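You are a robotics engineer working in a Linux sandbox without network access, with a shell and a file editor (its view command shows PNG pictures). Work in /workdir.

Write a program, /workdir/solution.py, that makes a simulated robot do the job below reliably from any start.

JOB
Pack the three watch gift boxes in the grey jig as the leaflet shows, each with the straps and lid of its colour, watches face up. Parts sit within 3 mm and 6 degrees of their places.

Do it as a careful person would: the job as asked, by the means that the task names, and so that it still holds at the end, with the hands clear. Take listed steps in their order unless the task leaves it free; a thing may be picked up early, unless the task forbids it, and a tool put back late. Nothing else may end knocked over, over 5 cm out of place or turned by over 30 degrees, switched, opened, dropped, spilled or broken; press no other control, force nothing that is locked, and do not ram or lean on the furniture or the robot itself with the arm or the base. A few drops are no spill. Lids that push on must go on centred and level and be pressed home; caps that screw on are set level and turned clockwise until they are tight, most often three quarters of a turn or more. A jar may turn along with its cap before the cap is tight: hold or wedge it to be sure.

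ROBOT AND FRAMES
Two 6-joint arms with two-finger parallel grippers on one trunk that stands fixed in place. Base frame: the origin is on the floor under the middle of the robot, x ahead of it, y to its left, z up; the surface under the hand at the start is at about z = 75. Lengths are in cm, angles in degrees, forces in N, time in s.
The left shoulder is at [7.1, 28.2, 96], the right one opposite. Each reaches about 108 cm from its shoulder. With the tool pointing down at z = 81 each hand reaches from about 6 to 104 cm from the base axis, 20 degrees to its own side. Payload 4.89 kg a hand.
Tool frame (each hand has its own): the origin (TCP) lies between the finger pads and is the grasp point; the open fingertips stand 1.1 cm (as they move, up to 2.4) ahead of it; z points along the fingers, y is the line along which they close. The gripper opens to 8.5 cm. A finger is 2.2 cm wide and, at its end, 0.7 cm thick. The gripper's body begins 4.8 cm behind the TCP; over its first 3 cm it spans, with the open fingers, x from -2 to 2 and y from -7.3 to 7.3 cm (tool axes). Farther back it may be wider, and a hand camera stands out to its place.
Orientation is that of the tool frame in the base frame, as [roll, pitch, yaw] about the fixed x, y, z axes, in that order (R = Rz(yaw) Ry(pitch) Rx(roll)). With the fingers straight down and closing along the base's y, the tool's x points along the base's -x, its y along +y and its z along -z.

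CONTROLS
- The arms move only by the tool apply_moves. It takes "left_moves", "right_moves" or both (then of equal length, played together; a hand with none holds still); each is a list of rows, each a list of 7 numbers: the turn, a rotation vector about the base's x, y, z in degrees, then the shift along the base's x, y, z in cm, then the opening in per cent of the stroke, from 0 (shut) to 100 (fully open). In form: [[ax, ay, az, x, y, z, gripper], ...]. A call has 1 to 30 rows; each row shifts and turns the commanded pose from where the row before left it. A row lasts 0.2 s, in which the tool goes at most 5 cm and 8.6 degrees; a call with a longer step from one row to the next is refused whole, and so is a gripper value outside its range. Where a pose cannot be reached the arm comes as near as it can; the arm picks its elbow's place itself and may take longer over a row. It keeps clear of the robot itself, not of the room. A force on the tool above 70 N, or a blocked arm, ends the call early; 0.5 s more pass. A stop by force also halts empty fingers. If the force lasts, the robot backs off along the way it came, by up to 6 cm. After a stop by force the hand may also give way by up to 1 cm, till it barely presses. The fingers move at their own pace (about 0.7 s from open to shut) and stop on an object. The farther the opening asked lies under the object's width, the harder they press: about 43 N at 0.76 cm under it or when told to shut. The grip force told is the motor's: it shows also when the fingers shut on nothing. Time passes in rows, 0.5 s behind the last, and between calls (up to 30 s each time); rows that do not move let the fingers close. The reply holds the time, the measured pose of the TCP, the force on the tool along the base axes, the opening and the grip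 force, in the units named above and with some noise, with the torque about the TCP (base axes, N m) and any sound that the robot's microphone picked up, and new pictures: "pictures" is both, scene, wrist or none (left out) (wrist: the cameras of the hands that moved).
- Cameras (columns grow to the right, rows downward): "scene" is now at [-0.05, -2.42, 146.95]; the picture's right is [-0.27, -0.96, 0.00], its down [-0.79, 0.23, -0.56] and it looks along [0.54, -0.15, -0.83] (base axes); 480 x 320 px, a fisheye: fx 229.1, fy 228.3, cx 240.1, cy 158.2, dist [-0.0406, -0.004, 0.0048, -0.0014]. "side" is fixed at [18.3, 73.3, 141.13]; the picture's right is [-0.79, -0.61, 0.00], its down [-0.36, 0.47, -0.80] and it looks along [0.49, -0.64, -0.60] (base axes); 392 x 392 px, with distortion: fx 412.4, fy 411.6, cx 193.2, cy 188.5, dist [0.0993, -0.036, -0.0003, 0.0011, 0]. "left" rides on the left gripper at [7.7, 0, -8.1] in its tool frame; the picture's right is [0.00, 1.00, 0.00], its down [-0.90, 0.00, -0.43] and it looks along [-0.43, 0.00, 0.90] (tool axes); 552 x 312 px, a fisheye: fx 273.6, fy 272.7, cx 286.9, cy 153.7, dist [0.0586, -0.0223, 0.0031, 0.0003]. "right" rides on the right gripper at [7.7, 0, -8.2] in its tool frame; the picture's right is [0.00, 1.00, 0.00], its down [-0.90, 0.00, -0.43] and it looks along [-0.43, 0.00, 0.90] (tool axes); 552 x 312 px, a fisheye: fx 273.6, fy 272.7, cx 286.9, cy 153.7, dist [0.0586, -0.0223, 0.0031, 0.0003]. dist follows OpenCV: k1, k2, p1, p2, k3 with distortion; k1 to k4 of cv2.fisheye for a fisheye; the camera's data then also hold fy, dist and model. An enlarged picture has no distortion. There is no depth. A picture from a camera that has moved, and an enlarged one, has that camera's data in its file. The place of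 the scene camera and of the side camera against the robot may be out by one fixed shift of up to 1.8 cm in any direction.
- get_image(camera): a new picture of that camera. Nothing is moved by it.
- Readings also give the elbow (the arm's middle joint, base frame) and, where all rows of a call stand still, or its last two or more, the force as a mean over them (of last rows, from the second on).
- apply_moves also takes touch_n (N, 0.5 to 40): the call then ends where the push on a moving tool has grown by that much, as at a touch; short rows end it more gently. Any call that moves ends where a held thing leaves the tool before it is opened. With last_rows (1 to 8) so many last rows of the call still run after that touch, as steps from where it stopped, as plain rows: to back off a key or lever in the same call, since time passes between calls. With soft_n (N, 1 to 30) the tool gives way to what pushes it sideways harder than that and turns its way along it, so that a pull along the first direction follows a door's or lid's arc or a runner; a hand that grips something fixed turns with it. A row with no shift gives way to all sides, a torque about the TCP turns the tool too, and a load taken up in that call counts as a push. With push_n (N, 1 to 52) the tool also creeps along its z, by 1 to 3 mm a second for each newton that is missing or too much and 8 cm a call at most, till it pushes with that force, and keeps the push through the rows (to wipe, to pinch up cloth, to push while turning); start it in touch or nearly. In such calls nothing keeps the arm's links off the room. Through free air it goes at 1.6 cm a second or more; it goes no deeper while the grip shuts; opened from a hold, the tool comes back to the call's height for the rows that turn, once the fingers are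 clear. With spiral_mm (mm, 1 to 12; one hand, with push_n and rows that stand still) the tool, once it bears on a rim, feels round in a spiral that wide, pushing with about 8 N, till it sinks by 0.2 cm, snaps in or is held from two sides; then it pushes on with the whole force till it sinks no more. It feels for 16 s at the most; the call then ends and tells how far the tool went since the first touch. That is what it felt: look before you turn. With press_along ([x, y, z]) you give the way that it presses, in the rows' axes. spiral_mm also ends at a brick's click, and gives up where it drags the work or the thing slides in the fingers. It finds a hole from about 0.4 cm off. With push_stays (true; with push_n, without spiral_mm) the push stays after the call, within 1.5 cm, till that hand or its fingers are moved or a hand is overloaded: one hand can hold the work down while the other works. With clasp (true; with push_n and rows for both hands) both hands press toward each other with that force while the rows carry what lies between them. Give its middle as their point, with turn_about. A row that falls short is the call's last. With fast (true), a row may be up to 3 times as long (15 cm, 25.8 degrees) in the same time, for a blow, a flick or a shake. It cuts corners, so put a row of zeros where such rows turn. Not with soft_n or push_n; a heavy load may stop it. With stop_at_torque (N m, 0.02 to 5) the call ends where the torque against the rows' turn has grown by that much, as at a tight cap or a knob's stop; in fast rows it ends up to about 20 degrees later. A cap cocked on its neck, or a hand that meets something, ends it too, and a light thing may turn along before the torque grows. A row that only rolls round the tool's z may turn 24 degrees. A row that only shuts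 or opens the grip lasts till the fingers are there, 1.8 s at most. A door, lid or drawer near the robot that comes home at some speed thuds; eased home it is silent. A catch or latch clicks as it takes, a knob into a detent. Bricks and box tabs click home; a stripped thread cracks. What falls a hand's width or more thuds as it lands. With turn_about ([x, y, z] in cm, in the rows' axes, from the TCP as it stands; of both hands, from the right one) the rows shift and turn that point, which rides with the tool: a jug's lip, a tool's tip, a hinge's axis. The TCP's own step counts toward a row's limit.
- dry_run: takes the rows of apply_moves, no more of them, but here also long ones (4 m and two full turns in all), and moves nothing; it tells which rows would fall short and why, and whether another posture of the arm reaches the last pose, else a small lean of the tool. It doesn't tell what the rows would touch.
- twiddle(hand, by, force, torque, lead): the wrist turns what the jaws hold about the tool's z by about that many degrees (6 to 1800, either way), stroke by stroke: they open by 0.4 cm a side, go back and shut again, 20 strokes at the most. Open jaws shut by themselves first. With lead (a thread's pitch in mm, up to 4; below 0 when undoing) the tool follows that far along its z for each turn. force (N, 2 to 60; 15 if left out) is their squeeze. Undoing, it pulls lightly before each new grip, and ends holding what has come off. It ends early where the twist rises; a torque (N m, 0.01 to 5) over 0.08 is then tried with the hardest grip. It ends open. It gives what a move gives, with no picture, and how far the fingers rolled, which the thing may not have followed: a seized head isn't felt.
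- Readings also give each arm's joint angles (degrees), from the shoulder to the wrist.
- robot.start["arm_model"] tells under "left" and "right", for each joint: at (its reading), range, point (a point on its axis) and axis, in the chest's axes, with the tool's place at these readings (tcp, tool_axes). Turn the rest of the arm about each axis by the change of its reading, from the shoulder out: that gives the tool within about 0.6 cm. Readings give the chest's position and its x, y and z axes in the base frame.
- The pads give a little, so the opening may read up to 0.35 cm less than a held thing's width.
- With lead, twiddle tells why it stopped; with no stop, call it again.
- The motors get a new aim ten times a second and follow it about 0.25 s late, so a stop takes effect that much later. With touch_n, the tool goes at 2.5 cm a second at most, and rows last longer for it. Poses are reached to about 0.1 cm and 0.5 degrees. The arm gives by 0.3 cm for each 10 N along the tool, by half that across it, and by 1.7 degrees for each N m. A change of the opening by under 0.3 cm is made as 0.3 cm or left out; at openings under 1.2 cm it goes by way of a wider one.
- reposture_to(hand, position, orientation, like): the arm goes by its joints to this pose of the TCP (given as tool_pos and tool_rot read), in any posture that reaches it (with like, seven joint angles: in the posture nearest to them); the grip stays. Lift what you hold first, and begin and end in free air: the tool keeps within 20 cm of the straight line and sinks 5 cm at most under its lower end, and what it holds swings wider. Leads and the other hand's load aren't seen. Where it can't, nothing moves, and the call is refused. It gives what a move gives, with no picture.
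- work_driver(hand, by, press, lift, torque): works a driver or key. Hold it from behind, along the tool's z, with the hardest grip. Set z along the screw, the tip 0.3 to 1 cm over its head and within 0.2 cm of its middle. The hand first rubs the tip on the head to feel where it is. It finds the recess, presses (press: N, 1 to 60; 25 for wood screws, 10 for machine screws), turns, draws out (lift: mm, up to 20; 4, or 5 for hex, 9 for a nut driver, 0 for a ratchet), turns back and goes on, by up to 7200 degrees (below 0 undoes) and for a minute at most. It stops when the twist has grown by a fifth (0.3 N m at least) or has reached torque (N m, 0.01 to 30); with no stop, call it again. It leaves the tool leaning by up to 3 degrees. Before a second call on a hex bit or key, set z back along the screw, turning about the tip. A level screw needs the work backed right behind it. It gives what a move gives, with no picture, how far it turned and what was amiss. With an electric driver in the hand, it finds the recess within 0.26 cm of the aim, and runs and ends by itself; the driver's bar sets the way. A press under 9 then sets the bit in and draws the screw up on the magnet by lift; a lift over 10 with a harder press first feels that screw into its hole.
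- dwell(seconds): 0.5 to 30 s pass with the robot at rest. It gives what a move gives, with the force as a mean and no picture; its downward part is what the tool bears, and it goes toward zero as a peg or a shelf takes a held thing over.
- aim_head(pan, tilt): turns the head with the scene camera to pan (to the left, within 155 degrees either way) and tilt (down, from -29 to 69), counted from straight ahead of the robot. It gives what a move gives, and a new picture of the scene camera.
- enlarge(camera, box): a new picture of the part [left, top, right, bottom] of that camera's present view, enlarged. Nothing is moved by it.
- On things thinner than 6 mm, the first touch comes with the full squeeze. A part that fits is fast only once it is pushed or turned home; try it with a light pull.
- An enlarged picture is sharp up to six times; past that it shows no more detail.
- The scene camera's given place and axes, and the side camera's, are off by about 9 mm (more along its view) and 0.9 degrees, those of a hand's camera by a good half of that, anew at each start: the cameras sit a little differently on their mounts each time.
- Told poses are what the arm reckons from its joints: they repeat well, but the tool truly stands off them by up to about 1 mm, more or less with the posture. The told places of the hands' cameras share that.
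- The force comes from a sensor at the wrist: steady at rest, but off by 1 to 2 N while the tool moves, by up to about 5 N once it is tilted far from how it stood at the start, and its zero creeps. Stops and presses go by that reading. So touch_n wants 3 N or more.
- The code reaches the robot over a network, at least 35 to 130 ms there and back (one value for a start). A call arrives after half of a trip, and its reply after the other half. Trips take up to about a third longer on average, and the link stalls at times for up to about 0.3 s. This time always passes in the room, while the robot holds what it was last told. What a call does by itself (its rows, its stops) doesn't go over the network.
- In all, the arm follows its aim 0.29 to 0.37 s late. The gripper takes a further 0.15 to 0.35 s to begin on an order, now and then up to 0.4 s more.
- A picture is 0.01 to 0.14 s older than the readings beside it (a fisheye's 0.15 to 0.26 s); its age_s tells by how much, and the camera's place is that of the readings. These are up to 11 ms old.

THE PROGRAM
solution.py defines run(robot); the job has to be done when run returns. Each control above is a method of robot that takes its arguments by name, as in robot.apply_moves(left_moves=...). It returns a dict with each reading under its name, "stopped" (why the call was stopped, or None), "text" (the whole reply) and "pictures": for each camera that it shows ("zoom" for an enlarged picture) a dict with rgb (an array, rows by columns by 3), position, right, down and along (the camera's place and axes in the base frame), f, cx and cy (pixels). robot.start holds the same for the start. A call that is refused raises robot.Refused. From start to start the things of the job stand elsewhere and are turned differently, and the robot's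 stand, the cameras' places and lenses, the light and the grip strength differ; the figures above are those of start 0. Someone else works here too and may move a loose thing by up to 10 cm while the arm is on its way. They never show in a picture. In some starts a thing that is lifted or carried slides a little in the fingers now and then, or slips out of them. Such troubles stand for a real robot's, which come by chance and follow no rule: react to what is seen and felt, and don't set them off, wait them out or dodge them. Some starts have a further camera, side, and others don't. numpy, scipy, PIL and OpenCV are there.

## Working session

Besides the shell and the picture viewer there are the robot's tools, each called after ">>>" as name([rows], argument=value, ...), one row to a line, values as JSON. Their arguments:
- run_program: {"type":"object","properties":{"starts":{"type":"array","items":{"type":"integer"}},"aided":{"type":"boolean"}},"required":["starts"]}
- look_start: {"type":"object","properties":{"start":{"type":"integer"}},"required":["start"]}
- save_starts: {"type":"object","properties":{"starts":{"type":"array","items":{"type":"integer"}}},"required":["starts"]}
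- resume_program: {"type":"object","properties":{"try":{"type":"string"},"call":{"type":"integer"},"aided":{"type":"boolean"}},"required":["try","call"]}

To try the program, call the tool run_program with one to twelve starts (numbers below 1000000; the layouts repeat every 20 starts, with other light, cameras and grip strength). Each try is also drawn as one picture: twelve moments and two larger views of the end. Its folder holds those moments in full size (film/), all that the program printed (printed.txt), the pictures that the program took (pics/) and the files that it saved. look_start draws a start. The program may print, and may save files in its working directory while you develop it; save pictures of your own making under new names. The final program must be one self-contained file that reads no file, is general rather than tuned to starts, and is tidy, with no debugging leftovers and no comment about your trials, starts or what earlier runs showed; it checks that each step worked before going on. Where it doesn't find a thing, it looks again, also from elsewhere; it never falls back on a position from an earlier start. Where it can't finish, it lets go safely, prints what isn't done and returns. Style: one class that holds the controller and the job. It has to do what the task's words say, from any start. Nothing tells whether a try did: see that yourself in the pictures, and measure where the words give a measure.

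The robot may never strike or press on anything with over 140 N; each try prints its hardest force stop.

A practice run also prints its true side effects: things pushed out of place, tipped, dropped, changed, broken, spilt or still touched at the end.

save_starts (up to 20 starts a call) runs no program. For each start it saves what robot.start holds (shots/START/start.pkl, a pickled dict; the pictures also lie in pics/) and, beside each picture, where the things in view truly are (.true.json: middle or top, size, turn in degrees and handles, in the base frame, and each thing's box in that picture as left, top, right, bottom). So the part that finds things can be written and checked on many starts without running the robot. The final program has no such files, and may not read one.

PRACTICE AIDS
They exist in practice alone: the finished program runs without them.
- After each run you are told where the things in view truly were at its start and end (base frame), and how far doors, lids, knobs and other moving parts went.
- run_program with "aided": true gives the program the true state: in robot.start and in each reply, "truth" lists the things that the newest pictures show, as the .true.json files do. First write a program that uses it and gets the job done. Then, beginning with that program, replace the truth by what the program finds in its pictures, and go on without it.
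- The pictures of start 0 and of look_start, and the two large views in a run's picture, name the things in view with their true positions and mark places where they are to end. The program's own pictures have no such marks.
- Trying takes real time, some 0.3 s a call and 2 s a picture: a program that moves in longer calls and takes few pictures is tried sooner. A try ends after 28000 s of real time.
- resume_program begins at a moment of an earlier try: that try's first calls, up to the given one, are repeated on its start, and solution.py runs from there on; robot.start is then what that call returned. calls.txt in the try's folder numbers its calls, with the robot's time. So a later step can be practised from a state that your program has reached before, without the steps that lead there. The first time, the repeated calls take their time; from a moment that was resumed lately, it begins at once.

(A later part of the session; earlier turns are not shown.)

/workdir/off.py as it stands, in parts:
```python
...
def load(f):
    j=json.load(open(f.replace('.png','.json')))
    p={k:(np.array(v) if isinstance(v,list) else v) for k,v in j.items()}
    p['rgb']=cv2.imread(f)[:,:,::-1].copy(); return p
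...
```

```bash
cd /workdir && cat part_vision.py
```

```text
"""Packs three watch gift boxes in the jig, in the order that the leaflet shows.

Lengths are in cm and angles in degrees.  A pose is a 4 x 4 matrix.  The frame of a part lies in the
middle of its underside, x along its length (away from the jig's tag once it is packed) and z up.  The
frame of a hand is its tool frame turned so that z is up and the camera looks along +x.
"""
from collections import Counter
from itertools import permutations, product
from types import SimpleNamespace

import cv2
import numpy as np
from scipy.ndimage import distance_transform_edt, gaussian_filter1d, maximum_filter
from scipy.optimize import least_squares
from scipy.spatial.transform import Rotation

HANDS = ('left', 'right')
COLOURS = ('black', 'pink', 'blue')
COLOURED = ('bottom', 'straps', 'lid')
TOOL_TO_HAND = np.diag([-1.0, 1.0, -1.0])
STROKE = 8.5
TIP_REACH = ([0, 1.5, 2.8, 3.3, 4.5, 5.4, 6.5, 7.5, 8.5], [2.46, 2.45, 2.39, 2.34, 2.19, 2.03, 1.76, 1.45, 1.1])
PAD_HALF_WIDTH, PAD_THICKNESS = 1.1, 0.7
TABLE_Z = 75.0
PLATE_HEIGHT, PLATE_SHIFT, NEST_PITCH, TAG_X = 0.6, 0.75, 9.5, -7.49
LEAFLET_HALF_WIDTH, LEAFLET_HEIGHT, LEAFLET_LEAN = 21.0, 26.7, 14.7
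FACE_CELL = 0.05


# ---------------------------------------------------------------- poses

def pose(x=0.0, y=0.0, z=0.0, yaw=0.0, pitch=0.0, roll=0.0):
    angles = np.radians([yaw, pitch, roll])
    (cy, cp, cr), (sy, sp, sr) = np.cos(angles), np.sin(angles)
    return np.array([[cy * cp, cy * sp * sr - sy * cr, cy * sp * cr + sy * sr, x],
                     [sy * cp, sy * sp * sr + cy * cr, sy * sp * cr - cy * sr, y],
                     [-sp, cp * sr, cp * cr, z],
                     [0, 0, 0, 1]])


def coordinates(matrix):
    """The six numbers that pose() takes."""
    return np.r_[matrix[:3, 3], Rotation.from_matrix(matrix[:3, :3]).as_euler('xyz', degrees=True)[::-1]]


def offset(origin, other):
    """The coordinates of one pose as seen from another."""
    return coordinates(np.linalg.inv(origin) @ other)


def carry(matrix, points):
    return np.asarray(points, float) @ matrix[:3, :3].T + matrix[:3, 3]


def corners(xs, ys, zs):
    return np.array([(x, y, z) for x in xs for y in ys for z in zs], float)


def tip_reach(gap):
    """How far the fingertips stand below the TCP at this opening."""
    return float(np.interp(gap, *TIP_REACH))


# ---------------------------------------------------------------- shapes of the things

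def ring(half_x, half_y, radius=0.0, spacing=0.3):
    """Points round a rounded rectangle, with their outward normals; sharp corners are left out."""
    points, normals = [], []
    for quarter in range(4):
        out = np.array([np.cos(quarter * np.pi / 2), np.sin(quarter * np.pi / 2)])
        along = np.array([-out[1], out[0]])
        away, half = (half_y, half_x - radius) if quarter % 2 else (half_x, half_y - radius)
        count = int(round(2 * half / spacing))
        for step in range(count):
            points.append(out * away + along * half * ((2 * step + 1) / count - 1))
            normals.append(out)
        count = int(round(radius * np.pi / 2 / spacing))
        for step in range(count):
            angle = (step + 0.5) / count * np.pi / 2
            normals.append(out * np.cos(angle) + along * np.sin(angle))
            points.append(out * (away - radius) + along * half + normals[-1] * radius)
    return np.array(points), np.array(normals)


def edge_table(rows, **more):
    return SimpleNamespace(points=rows[:, :3], tangents=rows[:, 3:6], above=rows[:, 6:9], below=rows[:, 9:], **more)


def make_shape(length, width, height, radius=0.0, profile=None, marks=(), paint=(), detail=1.0, spacing=0.3,
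               middle=0.0, lugs=0.0):
    """Describes a slab by its edges and by the brightness pattern on its top.

    profile lists (inset, z) of the side from top to bottom; marks are the outlines on the top, as
    (x, y, half_x, half_y, radius); paint lists such outlines with a brightness and a line width.
    lugs is the half width of the stretch at each end where something else makes the outline.
    An edge point shows when one of the faces above and below it looks at the camera and the other doesn't.
    """
    rows = []
    up = np.array([0.0, 0.0, 1.0])

    def add(points, normals, z, above, below):
        count = len(points)
        rows.append(np.c_[points, np.full(count, z), -normals[:, 1], normals[:, 0], np.zeros(count),
                          np.broadcast_to(above, (count, 3)), np.broadcast_to(below, (count, 3))])

    points, normals = ring(length / 2, width / 2, radius, spacing)
    points, normals = (values[np.abs(points[:, 1]) >= lugs] for values in (points + (middle, 0), normals))
    profile = profile or [(0.0, height), (0.0, 0.0)]
    faces = [up] + [np.c_[normals * (z0 - z1), np.full(len(points), i0 - i1)]
                    for (i0, z0), (i1, z1) in zip(profile, profile[1:])] + [-up]
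    for level, (inset, z) in enumerate(profile):
        sharp_top = level == 0 and len(profile) == 2
        add(points - inset * normals, normals, z, faces[level], -up if sharp_top else faces[level + 1])
    for x, y, half_x, half_y, bend in marks:
        points, normals = ring(half_x, half_y, bend, spacing)
        add(points + (x, y), normals, height, up, -up)

    x, y = np.meshgrid(np.arange(0.25 - length / 2, length / 2 - 0.25, FACE_CELL),
                       np.arange(0.25 - width / 2, width / 2 - 0.25, FACE_CELL), indexing='ij')
    pattern = np.zeros(x.shape, np.float32)
    for x0, y0, half_x, half_y, bend, value, line in paint:
        distance = outline_distance(x - x0, y - y0, half_x, half_y, bend)
        pattern[np.abs(distance) < line / 2 if line else distance < 0] = value
    inside = outline_distance(x, y, length / 2, width / 2, radius) < -0.2
    return edge_table(np.vstack(rows), length=length, width=width, height=height, radius=radius, middle=middle,
                      face=np.stack([x + middle, y, np.full(x.shape, height)], -1), pattern=pattern, inside=inside,
                      detail=detail, rim=max(z for inset, z in profile if inset == 0))


def outline_distance(x, y, half_x, half_y, radius=0.0):
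    """Signed distance to a rounded rectangle round the origin."""
    dx, dy = np.abs(x) - half_x + radius, np.abs(y) - half_y + radius
    return np.hypot(np.maximum(dx, 0), np.maximum(dy, 0)) + np.minimum(np.maximum(dx, dy), 0) - radius


def eased(height, radius, facets=2):
    """The profile of a side whose upper and lower edges are rounded."""
    bend = [(radius * (1 - np.sin(angle)), radius * (1 - np.cos(angle))) for angle in np.linspace(0, np.pi / 2, facets + 1)]
    return [(inset, height - z) for inset, z in bend] + bend[::-1]


def make_leaflet():
    """The foot and the two slanting sides of the standing leaflet; its frame lies in the middle of the foot."""
    slant = np.array([LEAFLET_LEAN, 0.0, LEAFLET_HEIGHT])
    points = [(0.0, y, 0.2) for y in np.linspace(-1, 1, 60) * (LEAFLET_HALF_WIDTH - 0.5)]
    points += [slant * t + (0, side * LEAFLET_HALF_WIDTH, 0) for side in (-1, 1) for t in np.linspace(0.03, 0.6, 20)]
    tangents = np.array([(0.0, 1.0, 0.0)] * 60 + [slant / np.linalg.norm(slant)] * 40)
    up = np.tile([0.0, 0.0, 1.0], (100, 1))
    return edge_table(np.c_[points, tangents, up, -up])


POCKETS = {'watch': (2.4, 0.0, 2.2, 1.7, 0.0), 'charger': (-3.0, 0.0, 1.46, 1.46, 1.46)}
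STRAPS = [(0.0, 1.03, 5.06, 0.86, 0.25), (1.65, -1.03, 3.42, 0.86, 0.25)]
WATCH_SCREEN, WATCH_BAR = (0.0, 0.0, 1.54, 1.3, 0.0), (-0.56, 0.0, 0.065, 0.65, 0.0)
CHARGER_DISC, CHARGER_FOOT = (0.0, 0.0, 1.05, 1.05, 1.05), (0.0, 0.0, 1.25, 1.25, 1.25)
INNER_RIM = (0.0, 0.0, 5.85, 2.55, 0.0)
WATCH_WITH_LUGS = 4.2
LID_LOGO = [(2.15, 0.0, 0.8, 0.79, 0.1, 1, 0.08), (-2.15, 0.0, 0.8, 0.79, 0.1, 1, 0.08),
            (0.0, 0.0, 1.35, 1.31, 0.3, 1, 0.12), (0.0, 0.0, 0.78, 0.0, 0.0, 1, 0.08)]
SHAPES = {
    'bottom': make_shape(12.0, 5.4, 1.9, profile=eased(1.9, 0.04), marks=[INNER_RIM]),
    'straps': make_shape(11.0, 4.5, 1.0, marks=STRAPS,
                         paint=[strap + (-1, 0) for strap in STRAPS] + [(-2.28, -1.03, 0.55, 0.94, 0.0, -0.5, 0)]),
    'inlay': make_shape(11.5, 4.9, 2.0, marks=POCKETS.values(), paint=[p + (-1, 0) for p in POCKETS.values()]),
    'watch': make_shape(3.8, 3.2, 1.15, 0.7, eased(1.15, 0.42, 4), marks=[WATCH_SCREEN, WATCH_BAR], detail=0.5,
                        spacing=0.12, lugs=1.15,
                        paint=[WATCH_BAR + (1, 0), (0.19, 0.0, 0.27, 1.0, 0.0, 0.6, 0)]),
    'charger': make_shape(2.8, 2.8, 1.0, 1.4, [(0.0, 0.94), (0.0, 0.24)], marks=[CHARGER_DISC],
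                          paint=[CHARGER_DISC + (-1, 0)], spacing=0.12),
    'lid': make_shape(12.0, 5.4, 2.4, profile=eased(2.4, 0.04), paint=LID_LOGO, detail=0.25,
                      marks=[(0.0, 0.0, 1.41, 1.37, 0.36), (0.0, 0.0, 1.29, 1.25, 0.24)]),
}
LYING = {
    'upright': SHAPES,
    'upturned': {
        'bottom': make_shape(12.0, 5.4, 1.9, profile=eased(1.9, 0.04)),
        'straps': make_shape(11.0, 4.5, 1.0),
        'inlay': make_shape(11.5, 4.9, 2.0),
        'watch': make_shape(3.8, 3.2, 1.15, 0.7, eased(1.15, 0.42, 4), spacing=0.12, lugs=1.15),
        'charger': make_shape(2.8, 2.8, 1.0, 1.4, [(0.0, 0.76), (0.0, 0.06)], marks=[CHARGER_FOOT], spacing=0.12),
        'lid': make_shape(12.0, 5.4, 2.4, profile=eased(2.4, 0.04), marks=[INNER_RIM])},
    'on edge': {'watch': make_shape(3.8, 1.15, 3.2, 0.42, eased(3.2, 0.42, 4), spacing=0.12),
                **{kind: make_shape(shape.length, shape.height, shape.width) for kind, shape in SHAPES.items() if shape.length > 5}},
    'on end': {'watch': make_shape(3.2, 1.15, 3.8, 0.42, eased(3.8, 0.42, 4), spacing=0.12)},
}
STANDING = ('on edge', 'on end')
GUIDE = make_shape(2.0, 2.0, 0.55)
TAG = make_shape(1.28, 5.6, 0.0)
JIG = make_shape(15.5, 28.98, PLATE_HEIGHT, profile=[(0.1, 0.6), (0.03, 0.57), (0.0, 0.5), (0.0, 0.0)],
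                 marks=[(TAG_X, k * NEST_PITCH, 0.64, 2.8, 0.0) for k in (-1, 0, 1)], spacing=0.5, middle=-PLATE_SHIFT)
LEAFLET = make_leaflet()
WATCH_CYAN = make_shape(3.8, 3.2, 1.15, 0.7, paint=[WATCH_BAR + (1, 0)], detail=0.5)


def solid(shape):
    """The corners of the box that holds a shape."""
    return corners((-shape.length / 2, shape.length / 2), (-shape.width / 2, shape.width / 2), (0, shape.height))


def finger_blocks(gap):
    """Convex blocks, in the hand's frame, that hold the fingers and their links."""
    inner, tip = gap / 2, -tip_reach(gap)
    blocks = []
    for side in (-1, 1):
        pad = np.vstack([corners((-1.15, 1.15), (inner, inner + 0.75), (tip,)),
                         corners((-1.15, 1.15), (inner, inner + 1.6), (tip + 3.8,))])
        link = np.vstack([corners((-1.6, 1.6), (inner + 0.3, inner + 2.4), (tip + 3.6,)),
                          corners((-2.0, 2.0), (min(inner, 2.0), inner + 3.4), (tip + 5.6,))])
        blocks += [pad * (1, side, 1), link * (1, side, 1)]
    return blocks


# ---------------------------------------------------------------- pictures

def project(view, points):
    """Pixels of points in an enlarged picture, with pixel middles at whole numbers."""
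    local = (np.asarray(points, float) - view.camera[:3, 3]) @ view.camera[:3, :3]
    return local[..., :2] / np.maximum(local[..., 2:], 0.5) * view.f + view.centre


def sample(image, pixels):
    """The image's values at these pixels; zero outside it."""
    count = pixels.size // 2
    flat = np.resize(pixels.astype(np.float32), (count // 256 + 1, 256, 2))
    values = cv2.remap(image, flat, None, cv2.INTER_LINEAR).astype(np.float32)
    return values.reshape(flat.size // 2, -1)[:count].reshape(pixels.shape[:-1] + image.shape[2:])


def cover(view, blocks, margin=0.0):
    """The mask of the pixels that these convex blocks take up, grown by a margin in cm."""
    mask = np.zeros(view.rgb.shape[:2], np.uint8)
    for block in blocks:
        hull = cv2.convexHull(np.round(project(view, block)).astype(np.int32))
        cv2.fillConvexPoly(mask, hull, 1)
        if margin:
            cv2.polylines(mask, [hull], True, 1, int(np.ceil(2 * margin * pixels_per_cm(view, block))))
    return mask > 0


def pixels_per_cm(view, points):
    return view.f / max(float((np.mean(points, 0) - view.camera[:3, 3]) @ view.camera[:3, 2]), 2.0)


def shows(view, points):
    """Which points lie in the picture and are not behind the fingers or what they hold."""
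    return sample(view.clear, project(view, points)) == 255


def white_gain(pixels):
    """The factors for red, green and blue that make the pale ones among these pixels grey."""
    pixels = pixels[(pixels.min(1) > 0.75 * pixels.max(1)) & (pixels.max(1) < 250)].astype(np.float32)
    if len(pixels) < 20:
        return np.ones(3, np.float32)
    pale = pixels[pixels[:, 1] >= np.percentile(pixels[:, 1], 70)]
    return np.median(pale.mean(1, keepdims=True) / np.maximum(pale, 1), 0)


def colours_at(view, points):
    """Red, green and blue at these points, with the camera's colour cast taken out."""
    return np.minimum(sample(view.smooth, project(view, points)) * view.gain, 255 * view.gain.min())


def materials(view, points):
    """How much the picture looks like each material at these points, from 0 to 1."""
    def ramp(value, low, high):
        return np.clip((value - low) / (high - low), 0, 1)

    colours = colours_at(view, points)
    level = np.log(colours + 8)
    red, blue = level[..., 0] - level[..., 1], level[..., 2] - level[..., 1]
    maps = {'green': ramp(-np.maximum(red, blue), 0.05, 0.13),
            'blue': ramp(blue, 0.15, 0.3) * ramp(-red, 0.02, 0.15),
            'pink': ramp(red, 0.08, 0.17) * ramp(blue, -0.07, 0.0) * ramp(colours[..., 0], 45, 75),
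            'brown': ramp(red - blue, 0.15, 0.3) * ramp(-blue, 0.03, 0.11) * ramp(red, -0.06, 0.02)}
    maps['neutral'] = np.clip(1 - sum(maps.values()), 0, 1)
    maps['white'] = maps['neutral'] * ramp(colours.max(-1), 80, 125)
    maps['black'] = maps['neutral'] - maps['white']
    return maps


def edge_strength(view, shape, where, reach, lowest):
    """For the shape's edge points that show: the picture's edges across them, within reach (cm)."""
    sight = carry(np.linalg.inv(where), view.camera[:3, 3]) - shape.points
    seen = ((sight * shape.above).sum(1) > 0) != ((sight * shape.below).sum(1) > 0)
    seen &= (shape.points[:, 2] >= lowest) & shows(view, carry(where, shape.points))
    if not seen.any():
        return None
    points = shape.points[seen]
    pixels = project(view, carry(where, points))
    along = project(view, carry(where, points + 0.01 * shape.tangents[seen])) - pixels
    along /= np.linalg.norm(along, axis=1, keepdims=True) + 1e-9
    across = along[:, ::-1] * (-1, 1)
    scale = pixels_per_cm(view, carry(where, points))
    count = int(2 * (reach * scale + 4))
    steps = np.arange(-count, count + 1) / 2
    grid = pixels[:, None] + steps[:, None] * across[:, None]
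    profile = sample(view.rgb, grid[:, :, None] + np.arange(-2, 3)[:, None] * along[:, None, None]).mean(2)
    slope = np.linalg.norm(gaussian_filter1d(profile, 1.8, axis=1, order=1, mode='nearest'), axis=2) * 2
    peak = (slope == maximum_filter(slope, (1, 5))) & (sample(view.clear, grid) == 255)
    peak[:, :4] = peak[:, -4:] = False
    before, after = np.roll(slope, 1, 1), np.roll(slope, -1, 1)
    places = steps + 0.25 * (after - before) / np.maximum(2 * slope - before - after, 1e-6) * peak
    return SimpleNamespace(points=points, pixels=pixels, across=across, places=places, scale=scale,
                           strength=peak * slope ** 2 / (slope ** 2 + 0.36 * (profile.mean(2) + 20)))


def fit_edges(shape, scene, start, spread, reaches, lowest=-1.0):
    """Adjusts parameters until the shape's edges lie on edges in the pictures.

    scene(parameters) gives the (view, pose) pairs; spread is how far each parameter may be from its
    start, 0 to keep it.  Returns the parameters and the share of the edge points that found an edge.
    """
    start, spread = np.array(start, float), np.array(spread, float)
    free = np.flatnonzero(spread)
    values, support = start.copy(), 0.0
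    for reach in reaches:
        cuts = [edge_strength(view, shape, where, 2 * reach, lowest) for view, where in scene(values)]
        if sum(len(cut.points) for cut in cuts if cut) < 10:
            return values, 0.0

        def shifts(parameters):
            return [((project(view, carry(where, cut.points)) - cut.pixels) * cut.across).sum(1)
                    for (view, where), cut in zip(scene(parameters), cuts) if cut]

        slopes = np.stack([np.concatenate(shifts(values + 1e-3 * np.eye(len(values))[k])) / 1e-3 for k in free], 1)
        for _ in range(3):
            misses, weights, found = [], [], []
            for cut, shift in zip(filter(None, cuts), shifts(values)):
                width = max(reach * cut.scale, 0.8)
                miss = cut.places - shift[:, None]
                liking = cut.strength * np.exp(-0.5 * (miss / width) ** 2)
                best = np.arange(len(miss)), liking.argmax(1)
                misses.append(miss[best])
                found.append(liking[best])
                weights.append(liking[best] / width ** 2)
            misses, weights = np.concatenate(misses), np.concatenate(weights)
            normal = slopes.T @ (slopes * weights[:, None]) + np.diag(spread[free] ** -2.0)
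            values[free] += np.linalg.solve(normal, slopes.T @ (weights * misses) - (values - start)[free] / spread[free] ** 2)
            support = float(np.concatenate(found).mean())
    return values, support


def search_edges(shape, views, where, ranges, lowest=-1.0):
    """The poses near this one whose edges meet the most edges in the pictures, best first; ranges are per coordinate."""
    size = np.ptp(shape.points[:, :2], axis=0).max() / 2
    free = np.flatnonzero(ranges)
    lever = np.array([1, 1, 1] + [np.radians(size)] * 3)
    step = max(ranges * lever) / 8
    axes = [np.linspace(-ranges[k], ranges[k], 2 * int(np.ceil(ranges[k] * lever[k] / step)) + 1) for k in free]
    trials = np.stack(np.meshgrid(*axes, indexing='ij'), -1).reshape(-1, len(free))
    scores = -1e-3 * ((trials / np.array(ranges)[free]) ** 2).sum(1)
    for view in views:
        cut = edge_strength(view, shape, where, 14 * step, lowest)
        if cut is None:
            continue
        moved = [project(view, carry(where @ pose(*1e-3 * np.eye(6)[k]), cut.points)) for k in free]
        slopes = np.stack([((pixels - cut.pixels) * cut.across).sum(1) / 1e-3 for pixels in moved])
        width = max(1.2 * step * cut.scale, 1.5)
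        span = np.arange(-int(2 * width), int(2 * width) + 1)
        table = np.max([np.roll(cut.strength, k, 1) * np.exp(-0.5 * (k / width) ** 2) for k in span], 0)
        columns = np.clip(np.rint(2 * trials @ slopes).astype(int) + table.shape[1] // 2, 0, table.shape[1] - 1)
        scores += table[np.arange(len(table)), columns].sum(1)
    tops = np.flatnonzero(scores == maximum_filter(scores.reshape([len(axis) for axis in axes]), 3).ravel())
    return [where @ pose(*trials[k] @ np.eye(6)[free]) for k in tops[np.argsort(-scores[tops])[:5]]]


def locate(shape, views, where, spread, ranges=None, lowest=-1.0, tries=4):
    """Refines a pose from pictures, after a search if ranges are given.  Returns it and the share of its edges found."""
    def fit(start, reach):
        change, support = fit_edges(shape, lambda c: [(view, start @ pose(*c)) for view in views], np.zeros(6), spread,
                                    (reach, reach / 2, 0.025), lowest)
        return start @ pose(*change), support

    def best(fits):
        limits = np.where(ranges[:3], 1.5 * np.array(ranges[:3]) + 0.03, np.inf)
        return max(fits, key=lambda fit: fit[1] - 0.2 * (np.abs(offset(where, fit[0])[:3]) > limits).any())

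    if ranges is None:
        return fit(where, 0.04)
    starts = search_edges(shape, views, where, np.array(ranges, float), lowest)
    fits = [fit(start, max(max(ranges[:3]) / 8, 0.06)) for start in starts[:tries]]
    if tries > 1:
        fits.append(fit(where, 0.04))
        fits += [fit(best(fits)[0] @ pose(x), 0.04) for x in (-0.3, -0.15, 0.15, 0.3)]
    return best(fits)


def without(view, blocks, margin=0.06):
    """The picture with what lies behind these convex blocks marked as hidden."""
    return SimpleNamespace(**{**vars(view), 'clear': view.clear * ~cover(view, blocks, margin)})


def brown_only(view):
    """The picture with nothing left but the brown of the inlays."""
    amount = np.maximum(view.rgb @ (np.float32([0.5, 0.5, -1]) * view.gain), 0) + 130
    return SimpleNamespace(**{**vars(view), 'rgb': np.dstack([amount] * 3).astype(np.float32)})


def pattern_match(view, shape, where, mix=(0, 1, 0)):
    """Correlation of the detail painted on the shape's top with a mix of the picture's red, green and blue."""
    points = carry(where, shape.face)
    used = shape.inside & shows(view, points)
    if used.sum() < 0.3 * shape.inside.sum():
        return 0.0
    weight = used.astype(np.float32)

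    def detail(image, blur):
        fine, coarse = (cv2.GaussianBlur(image * weight, (0, 0), b) / (cv2.GaussianBlur(weight, (0, 0), b) + 1e-6)
                        for b in (blur, shape.detail / FACE_CELL))
        return (fine - coarse)[used]

    expected = detail(shape.pattern, max(1.0, 18 / pixels_per_cm(view, where[None, :3, 3])))
    found = detail(sample(view.rgb, project(view, points)) @ np.float32(mix), 1.0)
    return float(expected @ found / (np.linalg.norm(expected) * np.sqrt(found @ found + len(found)) + 1e-6))


def top_points(view, shape, where):
    """Points spread over what shows of the shape's top."""
    points = carry(where, shape.face[::3, ::3][shape.inside[::3, ::3]])
    return points[shows(view, points)]


def share(view, shape, where, material):
    """How much of the top that shows has this material's colour."""
    points = top_points(view, shape, where)
    return float(materials(view, points)[material].mean()) if len(points) else 0.0


def tint(view, shape, where):
    """The colour of the darker part of a top, which neither print nor shine disturbs.  Bright light bleaches pink."""
    points = top_points(view, shape, where)
    colours = colours_at(view, points[materials(view, points)['green'] < 0.5]) if len(points) else points
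    if len(colours) <= 0.6 * len(points):
        return None
    red, green, blue = np.log(np.median(colours[colours[:, 1] <= np.percentile(colours[:, 1], 40)], 0) + 8)
    if blue - red > 0.33:
        return 'blue'
    if green - blue > 0.1:
        return 'brown'
    return 'pink' if red - green > 0.12 or green > np.log(213) else 'black'
```

```bash
cd /workdir && ls runs && grep -c SHORT runs/02[0-5]*/log.txt; grep -h -B1 -E "SHORT|STOP" runs/025*/log.txt | cut -c1-330 | head -70; cat flips.py drops.py build.py
```

```text
002_start1
003_start1
004_start1
005_start1
006_start1
007_start20
007_start21
007_start22
008_start1
009_start2
010_start1
011_start3
011_start5
013_start104
013_start106
013_start107
013_start108
013_start110
013_start112
014_start109
014_start3
014_start5
015_start109
016_start109
016_start110
016_start3
016_start5
017_start110
018_start1
018_start2
019_start1
019_start2
020_start206
020_start207
020_start208
020_start211
020_start212
020_start213
021_start208
021_start211
022_start300
022_start301
022_start302
022_start303
022_start304
022_start305
023_start306
023_start309
023_start310
023_start314
024_start314
025_start315
025_start317
runs/020_start206/log.txt:0
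runs/020_start207/log.txt:0
runs/020_start208/log.txt:4
runs/020_start211/log.txt:0
runs/020_start212/log.txt:0
runs/020_start213/log.txt:0
runs/021_start208/log.txt:0
runs/021_start211/log.txt:0
runs/022_start300/log.txt:0
runs/022_start301/log.txt:0
runs/022_start302/log.txt:0
runs/022_start303/log.txt:0
runs/022_start304/log.txt:0
runs/022_start305/log.txt:0
runs/023_start306/log.txt:1
runs/023_start309/log.txt:0
runs/023_start310/log.txt:1
runs/023_start314/log.txt:0
runs/024_start314/log.txt:0
runs/025_start315/log.txt:6
runs/025_start317/log.txt:44
   put back at [ 42.9 -58.7  84.2   1.2 -68.6   0.6] 0 19
   SHORT right [ 42.93 -58.69  86.71] [44.64, -59.19, 89.83] far as the arm can: row 25 (row 25: the arm would meet the robot's body; short by 0.4 cm and 6.0 degrees)
--
head pan, tilt: [-11.2, 51.3]
   SHORT right [ 42.84 -59.09  91.52] [43.89, -59.16, 90.52] s the arm can: row 2 (row 2: the arm would meet the robot's body; short by 0.6 cm and 0.0 degrees)
--
   put back at [ 43.1 -58.7  85.    1.5 -68.8   0.1] 0 24
   SHORT right [ 43.15 -58.67  87.54] [47.35, -56.61, 90.24]  can: row 21 (row 21: the arm would meet the robot's body; short by 0.5 cm and 2.0 degrees)
--
head pan, tilt: [-11.2, 51.3]
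   SHORT right [ 45.45 -56.6   91.74] [47.01, -56.53, 90.37]  arm can: row 1 (row 1: the arm would meet the robot's body; short by 0.5 cm and 0.0 degrees)
--
   route [[9.0, -17.0], [9.0, 9.0]]
   STOP stopped in row 4 (right hand): the held thing left the tool; the commanded pose is now the measured one [69.82, -31.73, 82.06] 4.55 0.0 603.2
--
   route [[10.0, -17.0], [10.0, 10.0]]
   STOP stopped in row 10 (right hand): the held thing left the tool; the commanded pose is now the measured one [71.99, -4.61, 82.75] 2.81 0.0 968.6
--
   put back at [ 39.3 -38.9  79.5  -8.8 -49.9   0.1] 1.5 34
   SHORT right [ 39.37 -38.95  82.05] [40.41, -39.06, 82.94] far as the arm can: row 17 (row 17: the arm would meet the robot's body; short by 0.2 cm and 6.0 degrees)
--
   put back at [ 39.2 -38.9  78.4  -8.3 -44.   -0.4] 0.3 44
   SHORT right [ 39.23 -38.89  80.84] [40.24, -33.84, 82.59] the arm can: row 19 (row 19: the arm would meet the robot's body; short by 1.4 cm and 6.0 degrees)
--
   put back at [ 59.1  41.1  85.5 157.8 -67.7  -0.6] 0 22
   STOP stopped in row 5 (left hand): the held thing left the tool; the commanded pose is now the measured one [74.81, 33.45, 87.56] 5.07 0.0 1464.2
--
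   put back at [ 49.9  32.2  78.3  -0.9 -44.1  -0.4] 0.4 42
   STOP stopped in row 4 (left hand): the held thing left the tool; the commanded pose is now the measured one [59.36, 22.17, 83.71] 2.36 0.0 907.0
--
   put back at [ 47.1 -29.1  78.3   2.7 -43.9  -0.3] 0.2 41
   SHORT right [ 48.16 -29.09  96.  ] [45.37, -29.28, 86.66] r as the arm can: row 3 (row 3: the arm would meet the robot's body; short by 1.4 cm and 0.0 degrees)
--
head pan, tilt: [7.9, 51.2]
   [v210]   SHORT right [ 54.67 -35.18  91.96] [45.37, -29.28, 86.65] d as far as the arm can: row 1 (row 1: the arm would meet the robot's body; short by 0.8 cm and 0.0 degrees)
--
head pan, tilt: [7.9, 51.2]
   [v211]   SHORT right [ 54.67 -23.18  91.95] [45.37, -29.28, 86.65] d as far as the arm can: row 1 (row 1: the arm would meet the robot's body; short by 0.8 cm and 0.0 degrees)
--
   stray upturned None [ 49.8 -29.1]
   SHORT right [ 37.17 -29.18  95.95] [45.37, -29.28, 86.65] d as far as the arm can: row 1 (row 1: the arm would meet the robot's body; short by 1.3 cm and 0.0 degrees)
--
head pan, tilt: [7.9, 51.2]
   [v213]   SHORT right [ 43.67 -35.18  91.95] [45.37, -29.28, 86.65] d as far as the arm can: row 1 (row 1: the arm would meet the robot's body; short by 0.8 cm and 0.0 degrees)
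--
head pan, tilt: [7.9, 51.2]
   [v214]   SHORT right [ 43.67 -23.18  91.95] [45.37, -29.28, 86.65] d as far as the arm can: row 1 (row 1: the arm would meet the robot's body; short by 0.8 cm and 0.0 degrees)
--
   stray upturned None [ 38.8 -29.1]
   SHORT right [ 59.17 -29.18  95.95] [45.37, -29.28, 86.65] d as far as the arm can: row 1 (row 1: the arm would meet the robot's body; short by 1.3 cm and 0.0 degrees)
--
head pan, tilt: [7.9, 51.2]
   [v216]   SHORT right [ 65.67 -35.18  91.95] [45.37, -29.28, 86.65] d as far as the arm can: row 1 (row 1: the arm would meet the robot's body; short by 0.8 cm and 0.0 degrees)
--
head pan, tilt: [7.9, 51.2]
   [v217]   SHORT right [ 65.67 -23.18  91.95] [45.37, -29.28, 86.65] d as far as the arm can: row 1 (row 1: the arm would meet the robot's body; short by 0.8 cm and 0.0 degrees)
--
   stray upturned None [ 60.8 -29.1]
   SHORT right [ 48.17 -42.18  95.95] [45.37, -29.28, 86.65] d as far as the arm can: row 1 (row 1: the arm would meet the robot's body; short by 1.3 cm and 0.0 degrees)
--
head pan, tilt: [7.9, 51.2]
   [v219]   SHORT right [ 54.67 -48.18  91.95] [45.37, -29.28, 86.65] d as far as the arm can: row 1 (row 1: the arm would meet the robot's body; short by 0.8 cm and 0.0 degrees)
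--
head pan, tilt: [7.9, 51.2]
   [v220]   SHORT right [ 54.67 -36.18  91.95] [45.37, -29.28, 86.65] d as far as the arm can: row 1 (row 1: the arm would meet the robot's body; short by 0.8 cm and 0.0 degrees)
--
   stray upturned None [ 49.8 -42.1]
   SHORT right [ 48.17 -16.18  95.95] [45.37, -29.28, 86.65] d as far as the arm can: row 1 (row 1: the arm would meet the robot's body; short by 1.3 cm and 0.0 degrees)
--
head pan, tilt: [7.9, 51.2]
# practice harness: turns some parts over before they are packed
_find, _put_back = Packer.find, Packer.put_back
FLIPPED = Counter()
def find(self, kind, colour):
    part = _find(self, kind, colour)
    done = sum(kind in nest.packed for nest in self.nests)
    if part and not FLIPPED[kind, done] and (done == 0 or kind in ('watch', 'charger') and done == 1):
        FLIPPED[kind, done] += 1
        part.lying = 'upturned'
        print('   DROP flip')
    return part
Packer.find = find
# practice harness: lets go of each part once somewhere on its way
_aim, _travel = Packer.aim, Packer.travel
DROPPED = set()
def aim(self, hand, nest):
    key = (self.held.kind, nest.colour)
    rng = np.random.default_rng(int(self.reading['t'] * 10))
    if key in DROPPED or rng.random() < 0.35:
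        DROPPED.add(key)
        return _aim(self, hand, nest)
    DROPPED.add(key)
    legs, start = [], self.where(hand)
    def record(h, goal):
        legs.append(goal); return True
    self.travel, self.measure_grip = record, lambda h: False
    _aim(self, hand, nest)
    del self.travel, self.measure_grip
    stops = [unwound(hand, p) for p in [start] + legs]
    lengths = np.array([np.linalg.norm((b - a)[:2]) + 1e-3 for a, b in zip(stops, stops[1:])])
    total = lengths.sum()
    s = total - rng.uniform(0, min(total, 22))
    k = int(np.searchsorted(np.cumsum(lengths), s))
    for goal in legs[:k]:
        self.travel(hand, goal)
    a, b, L = stops[k].copy(), stops[k + 1].copy(), lengths[k]
    a[2] = b[2] = max(a[2], b[2], self.travel_height(hand, [pose(*v) for v in np.linspace(a, b, 20)]))
    t = (s - lengths[:k].sum()) / L
    at = lambda u: drawn_in(hand, pose(*(a + np.clip(u, 0, 1) * (b - a))))
    self.travel(hand, at(t - 2.5 / L))
    self.opening[hand] = self.held.width + 1.2
    self.move(hand, [at(t + 5 / L)], speed=3.5, rest=2)
    print('   DROP stray', key, at(t)[:3, 3].round(1))
    return False
Packer.aim = aim
import sys
s=''.join(open(f'/workdir/part_{n}.py').read() for n in('vision','find','ctrl'))
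if 'dbg' not in sys.argv:
    s='\n'.join(l for l in s.split('\n') if '#DBG' not in l)
    while '\n\n\n\n' in s: s=s.replace('\n\n\n\n','\n\n\n')
for a in sys.argv[1:]:
    if a.endswith('.py'): s=s[:s.index('def run(robot):')]+open(a).read()+'\n\n'+s[s.index('def run(robot):'):]
open('/workdir/solution.py','w').write(s); compile(s,'solution.py','exec')
```

```bash
cd /workdir; grep -h -B2 -A1 "SHORT" runs/020_start208/log.txt runs/023_start306/log.txt runs/023_start310/log.txt | cut -c1-260; python3 - <<'E'
import pickle,glob
f=glob.glob('shots/*/start.pkl')[0]
s=pickle.load(open(f,'rb'))
import pprint
pprint.pprint(s['arm_model'],width=170,compact=True)
E
```

```text
   [v139]   [v140]   [v141]   stray ([57.9, -2.2, 75.6, 79.6, 42.9, 74.8], 0.68, 0.68, False) [ 57.9 -11.6]
charger black 600.3
   SHORT right [66.6  -4.13 80.63] [66.66, -4.07, 81.31] t_joint angles: [13.5, 75.4, 0.0, 20.9, 42.2, 67.3, -19.4]
right_elbow: [45.8, -31.69, 106.7]
--
head pan, tilt: [1.9, 50.4]
charger black 610.1
   SHORT right [66.56 -4.17 80.61] [66.71, -4.15, 81.29] t_joint angles: [13.3, 76.6, 0.0, 18.8, 40.4, 67.1, -20.0]
right_elbow: [46.1, -31.81, 105.91]
--
charger black 611.9
   [v142]   part not there
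   SHORT right [59.23 -2.15 95.99] [58.95, -2.19, 94.11] force: 0.1
right_joint angles: [22.3, 31.7, 0.0, 76.8, 96.0, 82.2, 18.5]
--
   [v143]   [v144]   [v145]   stray ([57.9, -3.8, 75.8, 99.5, -40.1, 75.2], 0.67, 0.67, False) [57.9 -2.2]
charger black 622.7
   SHORT right [66.62 -6.31 80.46] [66.78, -6.35, 81.87] oint angles: [11.2, 72.6, 0.0, 26.3, 43.4, 66.3, -29.4]
right_elbow: [45.71, -33.39, 108.69]
--
   [v78]   seen right [65.86  9.6  76.71 -0.28 10.01  0.02] 0.67 0.57 grasp [-4. -0. -6.] 5.6 6.7
   nudge room [0. 5.] 3.08
   SHORT right [66.03 14.63 80.33] [66.08, 14.56, 79.72] ce: 0.1
right_joint angles: [34.0, 56.8, 0.0, 56.2, 112.5, 90.4, 34.2]
--
   [v275]   seen left [ 51.48  15.31  78.61 -86.32  -5.39  44.87] 0.74 0.63 grasp [ 0. -0.  0.] 4.3 2.2
   nudge room [-2.9  0.8] 0.45
   SHORT left [47.82 16.13 81.17] [47.79, 16.18, 80.42] ce: 0.2
right_joint angles: [-26.3, -7.6, 0.0, 121.4, 113.8, 90.3, -26.5]
{'left': {'at': [8.64, 9.22, 0.0, 97.41, 106.62, 89.99, 8.68],
          'axis': [[0.0, 0.0, -1.0], [0.1502, 0.9887, 0.0], [0.0, 0.0, 0.0], [0.1502, 0.9887, 0.0], [-0.1502, -0.9887, 0.0], [0.9887, -0.1502, -0.0003],
                   [0.0003, 0.0002, 1.0]],
          'point': [[6.0, 42.0, 0.0], [3.93, 28.36, 0.0], [3.93, 28.36, 0.0], [12.63, 40.28, 41.95], [49.76, 34.64, 30.73], [47.85, 22.09, 30.73], [57.74, 20.58, 20.73]],
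          'range': [[-170.0, 170.0], [-95.0, 112.0], [0.0, 0.0], [2.0, 164.0], [-66.0, 273.0], [-170.0, 170.0], [-175.0, 175.0]],
          'slides': [False, False, False, False, False, False, False],
          'tcp': [57.73, 20.58, 6.52],
          'tool_axes': [[-1.0, -0.0008, 0.0003], [-0.0008, 1.0, -0.0002], [-0.0003, -0.0002, -1.0]]},
 'right': {'at': [0.22, 10.27, 0.0, 90.45, 100.78, 90.0, 0.19],
           'axis': [[0.0, 0.0, 1.0], [-0.0039, 1.0, 0.0], [0.0, 0.0, 0.0], [-0.0039, 1.0, 0.0], [0.0039, -1.0, 0.0], [-1.0, -0.0039, -0.001], [0.001, 0.0001, -1.0]],
           'point': [[6.0, -42.0, 0.0], [5.95, -28.2, 0.0], [5.95, -28.2, 0.0], [13.57, -41.27, 41.82], [52.09, -41.12, 34.53], [52.04, -28.42, 34.53],
                     [62.05, -28.38, 24.54]],
           'range': [[-170.0, 170.0], [-95.0, 112.0], [0.0, 0.0], [2.0, 164.0], [-66.0, 273.0], [-170.0, 170.0], [-175.0, 175.0]],
           'slides': [False, False, False, False, False, False, False],
           'tcp': [62.06, -28.38, 10.33],
           'tool_axes': [[-1.0, -0.0005, -0.001], [-0.0005, 1.0, 0.0001], [0.001, 0.0001, -1.0]]}}
```

```bash
cd /workdir && grep -n -E "put back|DROP flip|STOP" runs/025_start317/log.txt | cut -c1-200 | head -50; cat ed.py mkres.py
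```

```text
8:   DROP flip
12:   put back at [ 55.7  38.5  84.7 -29.4 -68.   -0.5] 0 27
48:   DROP flip
52:   put back at [  56.5  -38.9   84.2 -105.8  -68.6    0.1] 0 20
101:   DROP flip
105:   put back at [ 53.5 -31.3  84.4 152.3 -68.7  -0.1] 0 13
113:   put back at [ 53.4 -36.7  84.9 -45.2 -64.7  -0.8] 0 28
164:   DROP flip
168:   put back at [ 52.2  32.1  77.4 -30.8  -0.6  -0. ] 0 116
193:   DROP flip
197:   put back at [ 53.5   3.5  77.5 -56.3  54.    0.1] 0 108
235:   DROP flip
239:   put back at [ 49.9  32.2  78.3  -0.9 -44.1  -0.4] 0.4 42
240:   STOP stopped in row 4 (left hand): the held thing left the tool; the commanded pose is now the measured one [59.36, 22.17, 83.71] 2.36 0.0 907.0
272:   DROP flip
276:   put back at [ 47.1 -29.1  78.3   2.7 -43.9  -0.3] 0.2 41
410:   DROP flip
414:   put back at [  63.    57.3   85.4 -131.1  -67.7   -0.4] 0 21
434:   put back at [ 63.1  54.3  85.1  78.7 -68.8  -0.8] 0 3
442:   STOP stopped in row 2 (left hand): the force on the tool passed its limit at 261 N (the readings are from after the stop); the commanded pose is now the measured one [68.4, 58.88, 93.19] 8.44 0
443:   [v331]   STOP stopped in row 1 (left hand): the force on the tool passed its limit at 346 N (the readings are from after the stop); the commanded pose is now the measured one [74.59, 66.68, 85.
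444:   [v332]   STOP stopped in row 3 (left hand): the force on the tool passed its limit at 202 N (the readings are from after the stop); the commanded pose is now the measured one [74.51, 69.26, 82.
V,F,C='part_vision.py','part_find.py','part_ctrl.py'
def sub(f,a,b,c=1):
    s=open(f).read(); assert s.count(a)>=1,(f,a); open(f,'w').write(s.replace(a,b) if c==0 else s.replace(a,b,c))
def between(f,a,b,new):
    """replace from the start of a up to (not including) b"""
    s=open(f).read(); i=s.index(a); j=s.index(b,i+len(a)) if b else len(s); open(f,'w').write(s[:i]+new+s[j:])
"""mkres.py RUN VIEW codefile: builds a solution.py that restores the state at a view and runs test(p); prints the call to resume at"""
import sys,os,pickle,base64,subprocess
subprocess.run('python3 build.py dbg',shell=True)
from rv import *
r=Run(sys.argv[1]); n=int(sys.argv[2]); rec=r.rec[n]
calls=[l.split() for l in open(r.dir+'/calls.txt')]
k=[int(c[0]) for c in calls if c[-1]=='enlarge'][n-1]
st={a:rec[a] for a in ('held','jig','leaflet','nests','gain','focus','correction','loose')}
st['mount']={h:next(np.linalg.inv(q['view']['hand'])@q['view']['told'] for q in r.rec[1:] if q['view']['name']==h) for h in HANDS}
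st['active']=rec['view']['name']; st['floor']=np.mean([j[2,3] for j in rec['jig'].values()])
st.update(rec.get('more',{}))
for q in st['loose']+[st['held']]:
    if q: q.shape=None
s=open('solution.py').read(); s=s[:s.index('def run(robot):')]
s+=open(sys.argv[3]).read()+f'''

def run(robot):
    import pickle,base64
    robot.start['pictures']={{h:robot.get_image(camera=h)['pictures'][h] for h in HANDS}}
    p=Packer(robot); vars(p).update(pickle.loads(base64.b64decode({base64.b64encode(pickle.dumps(st))!r})))
    for q in p.loose+[p.held]:
        if q: q.shape=LYING[q.lying][q.kind]
    if p.held: p.opening[p.active]=p.held.width-SQUEEZE
    test(p)
'''
open('solution.py','w').write(s); print('resume',os.path.basename(r.dir),'call',k-1)
```

```bash
cd /workdir && sed -n 408,452p runs/025_start317/log.txt | cut -c1-420; grep -n -E "put back|DROP flip|stray up|stray on|^[a-z]+ (black|pink|blue)" runs/025_start315/log.txt | grep -v None | cut -c1-170 | head -90
```

```text
charger blue 1217.6
   [v268]   [v269]   [v270]   [v271]   [v272]   [v273]   [v274]   [v275]   [v276]   [v277]   [v278]   [v279]   [v280]   [v281]   [v282]   [v283]   [v284]   [v285]   [v286]   [v287]   [v288]   [v289]   [v290]   [v291]   [v292]   [v293]   [v294]   [v295]   [v296]   [v297]   [v298]   [v299]   [v300]   [v301]   [v302]   [v303]   [v304]   [v305]   [v306]   [v307]   [v308]   [v309]lid black 1405.6
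   DROP flip
   [v310]   seen left [80.35 55.21 75.1  34.84] 0.74 0.89 grasp [ -5. 180.  44.] 6.5 -11.6
   [v311]   grip 5.33 12.4 [-0.1, 1.0, 0.6] bias -0.2
   [v312]   first [ 0.06  0.03  0.03 -0.08  0.18  0.02] 0.82 or [ 0.06  0.04  0.03 -0.07  0.19  0.12] 0.82 12.6
   put back at [  63.    57.3   85.4 -131.1  -67.7   -0.4] 0 21
   [v313]   [v314]   [v315]   stray upright None [60.  53.8]
   stray upturned ([64.0, 58.3, 75.0, -131.8, -0.2, -1.2], 0.67, 0.7, True) [60.  53.8]
   stray on edge None [60.  53.8]
   [v316]   [v317]   [v318]   stray upright None [49.  53.8]
   stray upturned None [49.  53.8]
   stray on edge None [49.  53.8]
   [v319]   [v320]   [v321]   stray upright None [71.  53.8]
   stray upturned ([64.1, 58.2, 74.9, -131.8, 0.1, 3.7], 0.56, 0.7, True) [71.  53.8]
   stray on edge None [71.  53.8]
   [v322]   [v323]   [v324]   stray upright None [60.  40.8]
   stray upturned None [60.  40.8]
   stray on edge None [60.  40.8]
   [v325]   [v326]   [v327]   stray upright None [60.  66.8]
   stray upturned ([64.0, 58.3, 74.9, -131.7, 0.2, -1.3], 0.72, 0.7, True) [60.  66.8]
   stray on edge None [60.  66.8]
lid black 1544.1
   [v328]   seen left [  63.94   58.23   74.96 -131.69] 0.72 0.7 grasp [ -6. 180.  50.] 6.5 -13.2
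   [v329]   grip 5.33 11.7 [2.5, -0.9, 1.2] bias 0.15
   [v330]   first [ 0.04 -0.   -0.06 -0.44 -0.59  0.  ] 0.6 or [ 0.17  0.02 -0.15 -0.47 -0.17 -0.05] 0.69 11.9
   put back at [ 63.1  54.3  85.1  78.7 -68.8  -0.8] 0 3
   SHORT left [62.54 51.95 85.89] [62.92, 53.8, 85.15] e: 0.0
right_joint angles: [-26.7, -7.5, 0.0, 121.5, 113.8, 89.7, -27.0]
right_elbow: [1.29, -38.91, 138.1]
left joints allow a turn about the tool's z of: [140.0, -120.0]
chest position: [0.01, -0.03, 95.99]
chest axes: [[1.0, 0.0, 0.0], [0.0, 1.0, 0.0], [0.0, 0.0, 1.0]]
head pan, tilt: [7.9, 51.2]
   STOP stopped in row 2 (left hand): the force on the tool passed its limit at 261 N (the readings are from after the stop); the commanded pose is now the measured one [68.4, 58.88, 93.19] 8.44 0.0 1592.7
   [v331]   STOP stopped in row 1 (left hand): the force on the tool passed its limit at 346 N (the readings are from after the stop); the commanded pose is now the measured one [74.59, 66.68, 85.29] 7.4 0.1 1594.7
   [v332]   STOP stopped in row 3 (left hand): the force on the tool passed its limit at 202 N (the readings are from after the stop); the commanded pose is now the measured one [74.51, 69.26, 82.94] 8.28 0.0 1595.8
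   [v333]   stray upright None [64.1 59.2]
   stray upturned None [64.1 59.2]
   stray on edge None [64.1 59.2]
   SHORT left [61.61 63.66 95.94] [79.88, 72.52, 95.54] about the tool's z of: [0.0, -50.0]
the left forearm leant on something, up to 237 N
chest position: [0.01, -0.01, 96.0]
chest axes: [[1.0, 0.0, 0.0], [0.0, 1.0, 0.0], [0.0, 0.0, 1.0]]
head pan, tilt: [7.9, 51.2]
7:bottom black 120.0
8:   DROP flip
12:   put back at [ 54.2  19.7  84.8  82.1 -68.5   0.7] 0 18
14:   stray upturned ([54.2, 19.7, 74.9, -97.5, -0.0, 0.3], 0.63, 0.7, True) [54.9 24.7]
16:   [v31]   [v32]   [v33]   stray upright ([54.3, 19.8, 75.1, 81.9, 1.0, -4.8], 0.47, 0.7, False) [43.9 24.7]
17:bottom black 207.0
21:   put back at [ 54.2  19.6  84.8  81.8 -68.5   0.7] 0 17
22:   [v37]   [v38]   [v39]   stray upright ([54.2, 19.6, 74.8, 82.2, -0.8, 1.7], 0.62, 0.7, True) [54.9 24.6]
23:bottom black 251.7
36:bottom pink 286.4
46:bottom blue 316.2
56:straps black 344.1
57:   DROP flip
61:   put back at [ 42.9 -58.7  84.2   1.2 -68.6   0.6] 0 19
72:   [v62]   [v63]   [v64]   stray upright ([41.3, -58.9, 74.8, -4.3, 0.0, -0.2], 0.83, 0.93, True) [ 47.7 -59.4]
73:straps black 380.4
95:straps pink 423.3
107:straps blue 457.9
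119:inlay black 484.8
120:   DROP flip
124:   put back at [ 43.1 -58.7  85.    1.5 -68.8   0.1] 0 24
141:   [v98]   [v99]   [v100]   stray upright ([75.4, -57.5, 76.6, -44.7, 4.3, -4.5], 0.43, 0.91, False) [ 62.  -56.6]
142:inlay black 563.6
144:   [v102]   [v103]   [v104]   stray upright ([76.4, -57.0, 77.0, -45.1, 11.5, 9.1], 0.36, 0.7, False) [ 75.4 -57.5]
145:inlay black 583.1
151:   [v108]   [v109]   [v110]   stray upright ([69.9, -32.1, 75.0, -176.5, 0.4, 0.2], 0.82, 0.96, True) [ 69.9 -32.2]
152:inlay black 613.7
178:inlay pink 679.3
189:inlay blue 712.3
191:   DROP flip
195:   put back at [ 61.7 -43.9  79.5 -35.7 -50.1   0.4] 1.5 40
196:   [v179]   [v180]   [v181]   stray upright ([66.6, -47.1, 75.0, -34.4, -1.7, 0.3], 0.66, 1.01, True) [ 64.2 -45.6]
197:watch black 932.5
205:   [v187]   [v188]   [v189]   stray upright ([72.2, -11.2, 74.9, 0.4, -3.0, -2.1], 0.55, 1.02, True) [72.1 -8.1]
206:watch black 978.9
229:watch pink 1027.3
230:   DROP flip
234:   put back at [ 39.3 -38.9  79.5  -8.8 -49.9   0.1] 1.5 34
260:watch pink 1187.8
284:charger black 1257.5
285:   DROP flip
290:   [v247]   [v248]   [v249]   stray upright ([48.2, -15.4, 75.0, -12.6, -3.5, 0.2], 0.82, 0.96, True) [ 48.1 -15.3]
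292:charger black 1289.6
320:charger pink 1346.8
321:   DROP flip
325:   put back at [ 39.2 -38.9  78.4  -8.3 -44.   -0.4] 0.3 44
331:   [v276]   [v277]   [v278]   stray upright ([40.0, -33.9, 75.0, -44.6, -9.5, 3.4], 0.5, 0.5, True) [ 42.3 -34.1]
332:   stray upturned ([40.0, -33.9, 75.2, -72.7, -10.7, 3.2], 0.56, 0.56, False) [ 42.3 -34.1]
333:charger pink 1376.7
365:lid black 1439.8
366:   DROP flip
370:   put back at [ 59.1  41.1  85.5 157.8 -67.7  -0.6] 0 22
372:   [v309]   [v310]   [v311]   stray upright ([80.0, 33.1, 74.9, 176.8, 0.3, 0.1], 0.59, 0.92, True) [80.2 33.1]
373:lid black 1480.1
399:lid pink 1538.4
```

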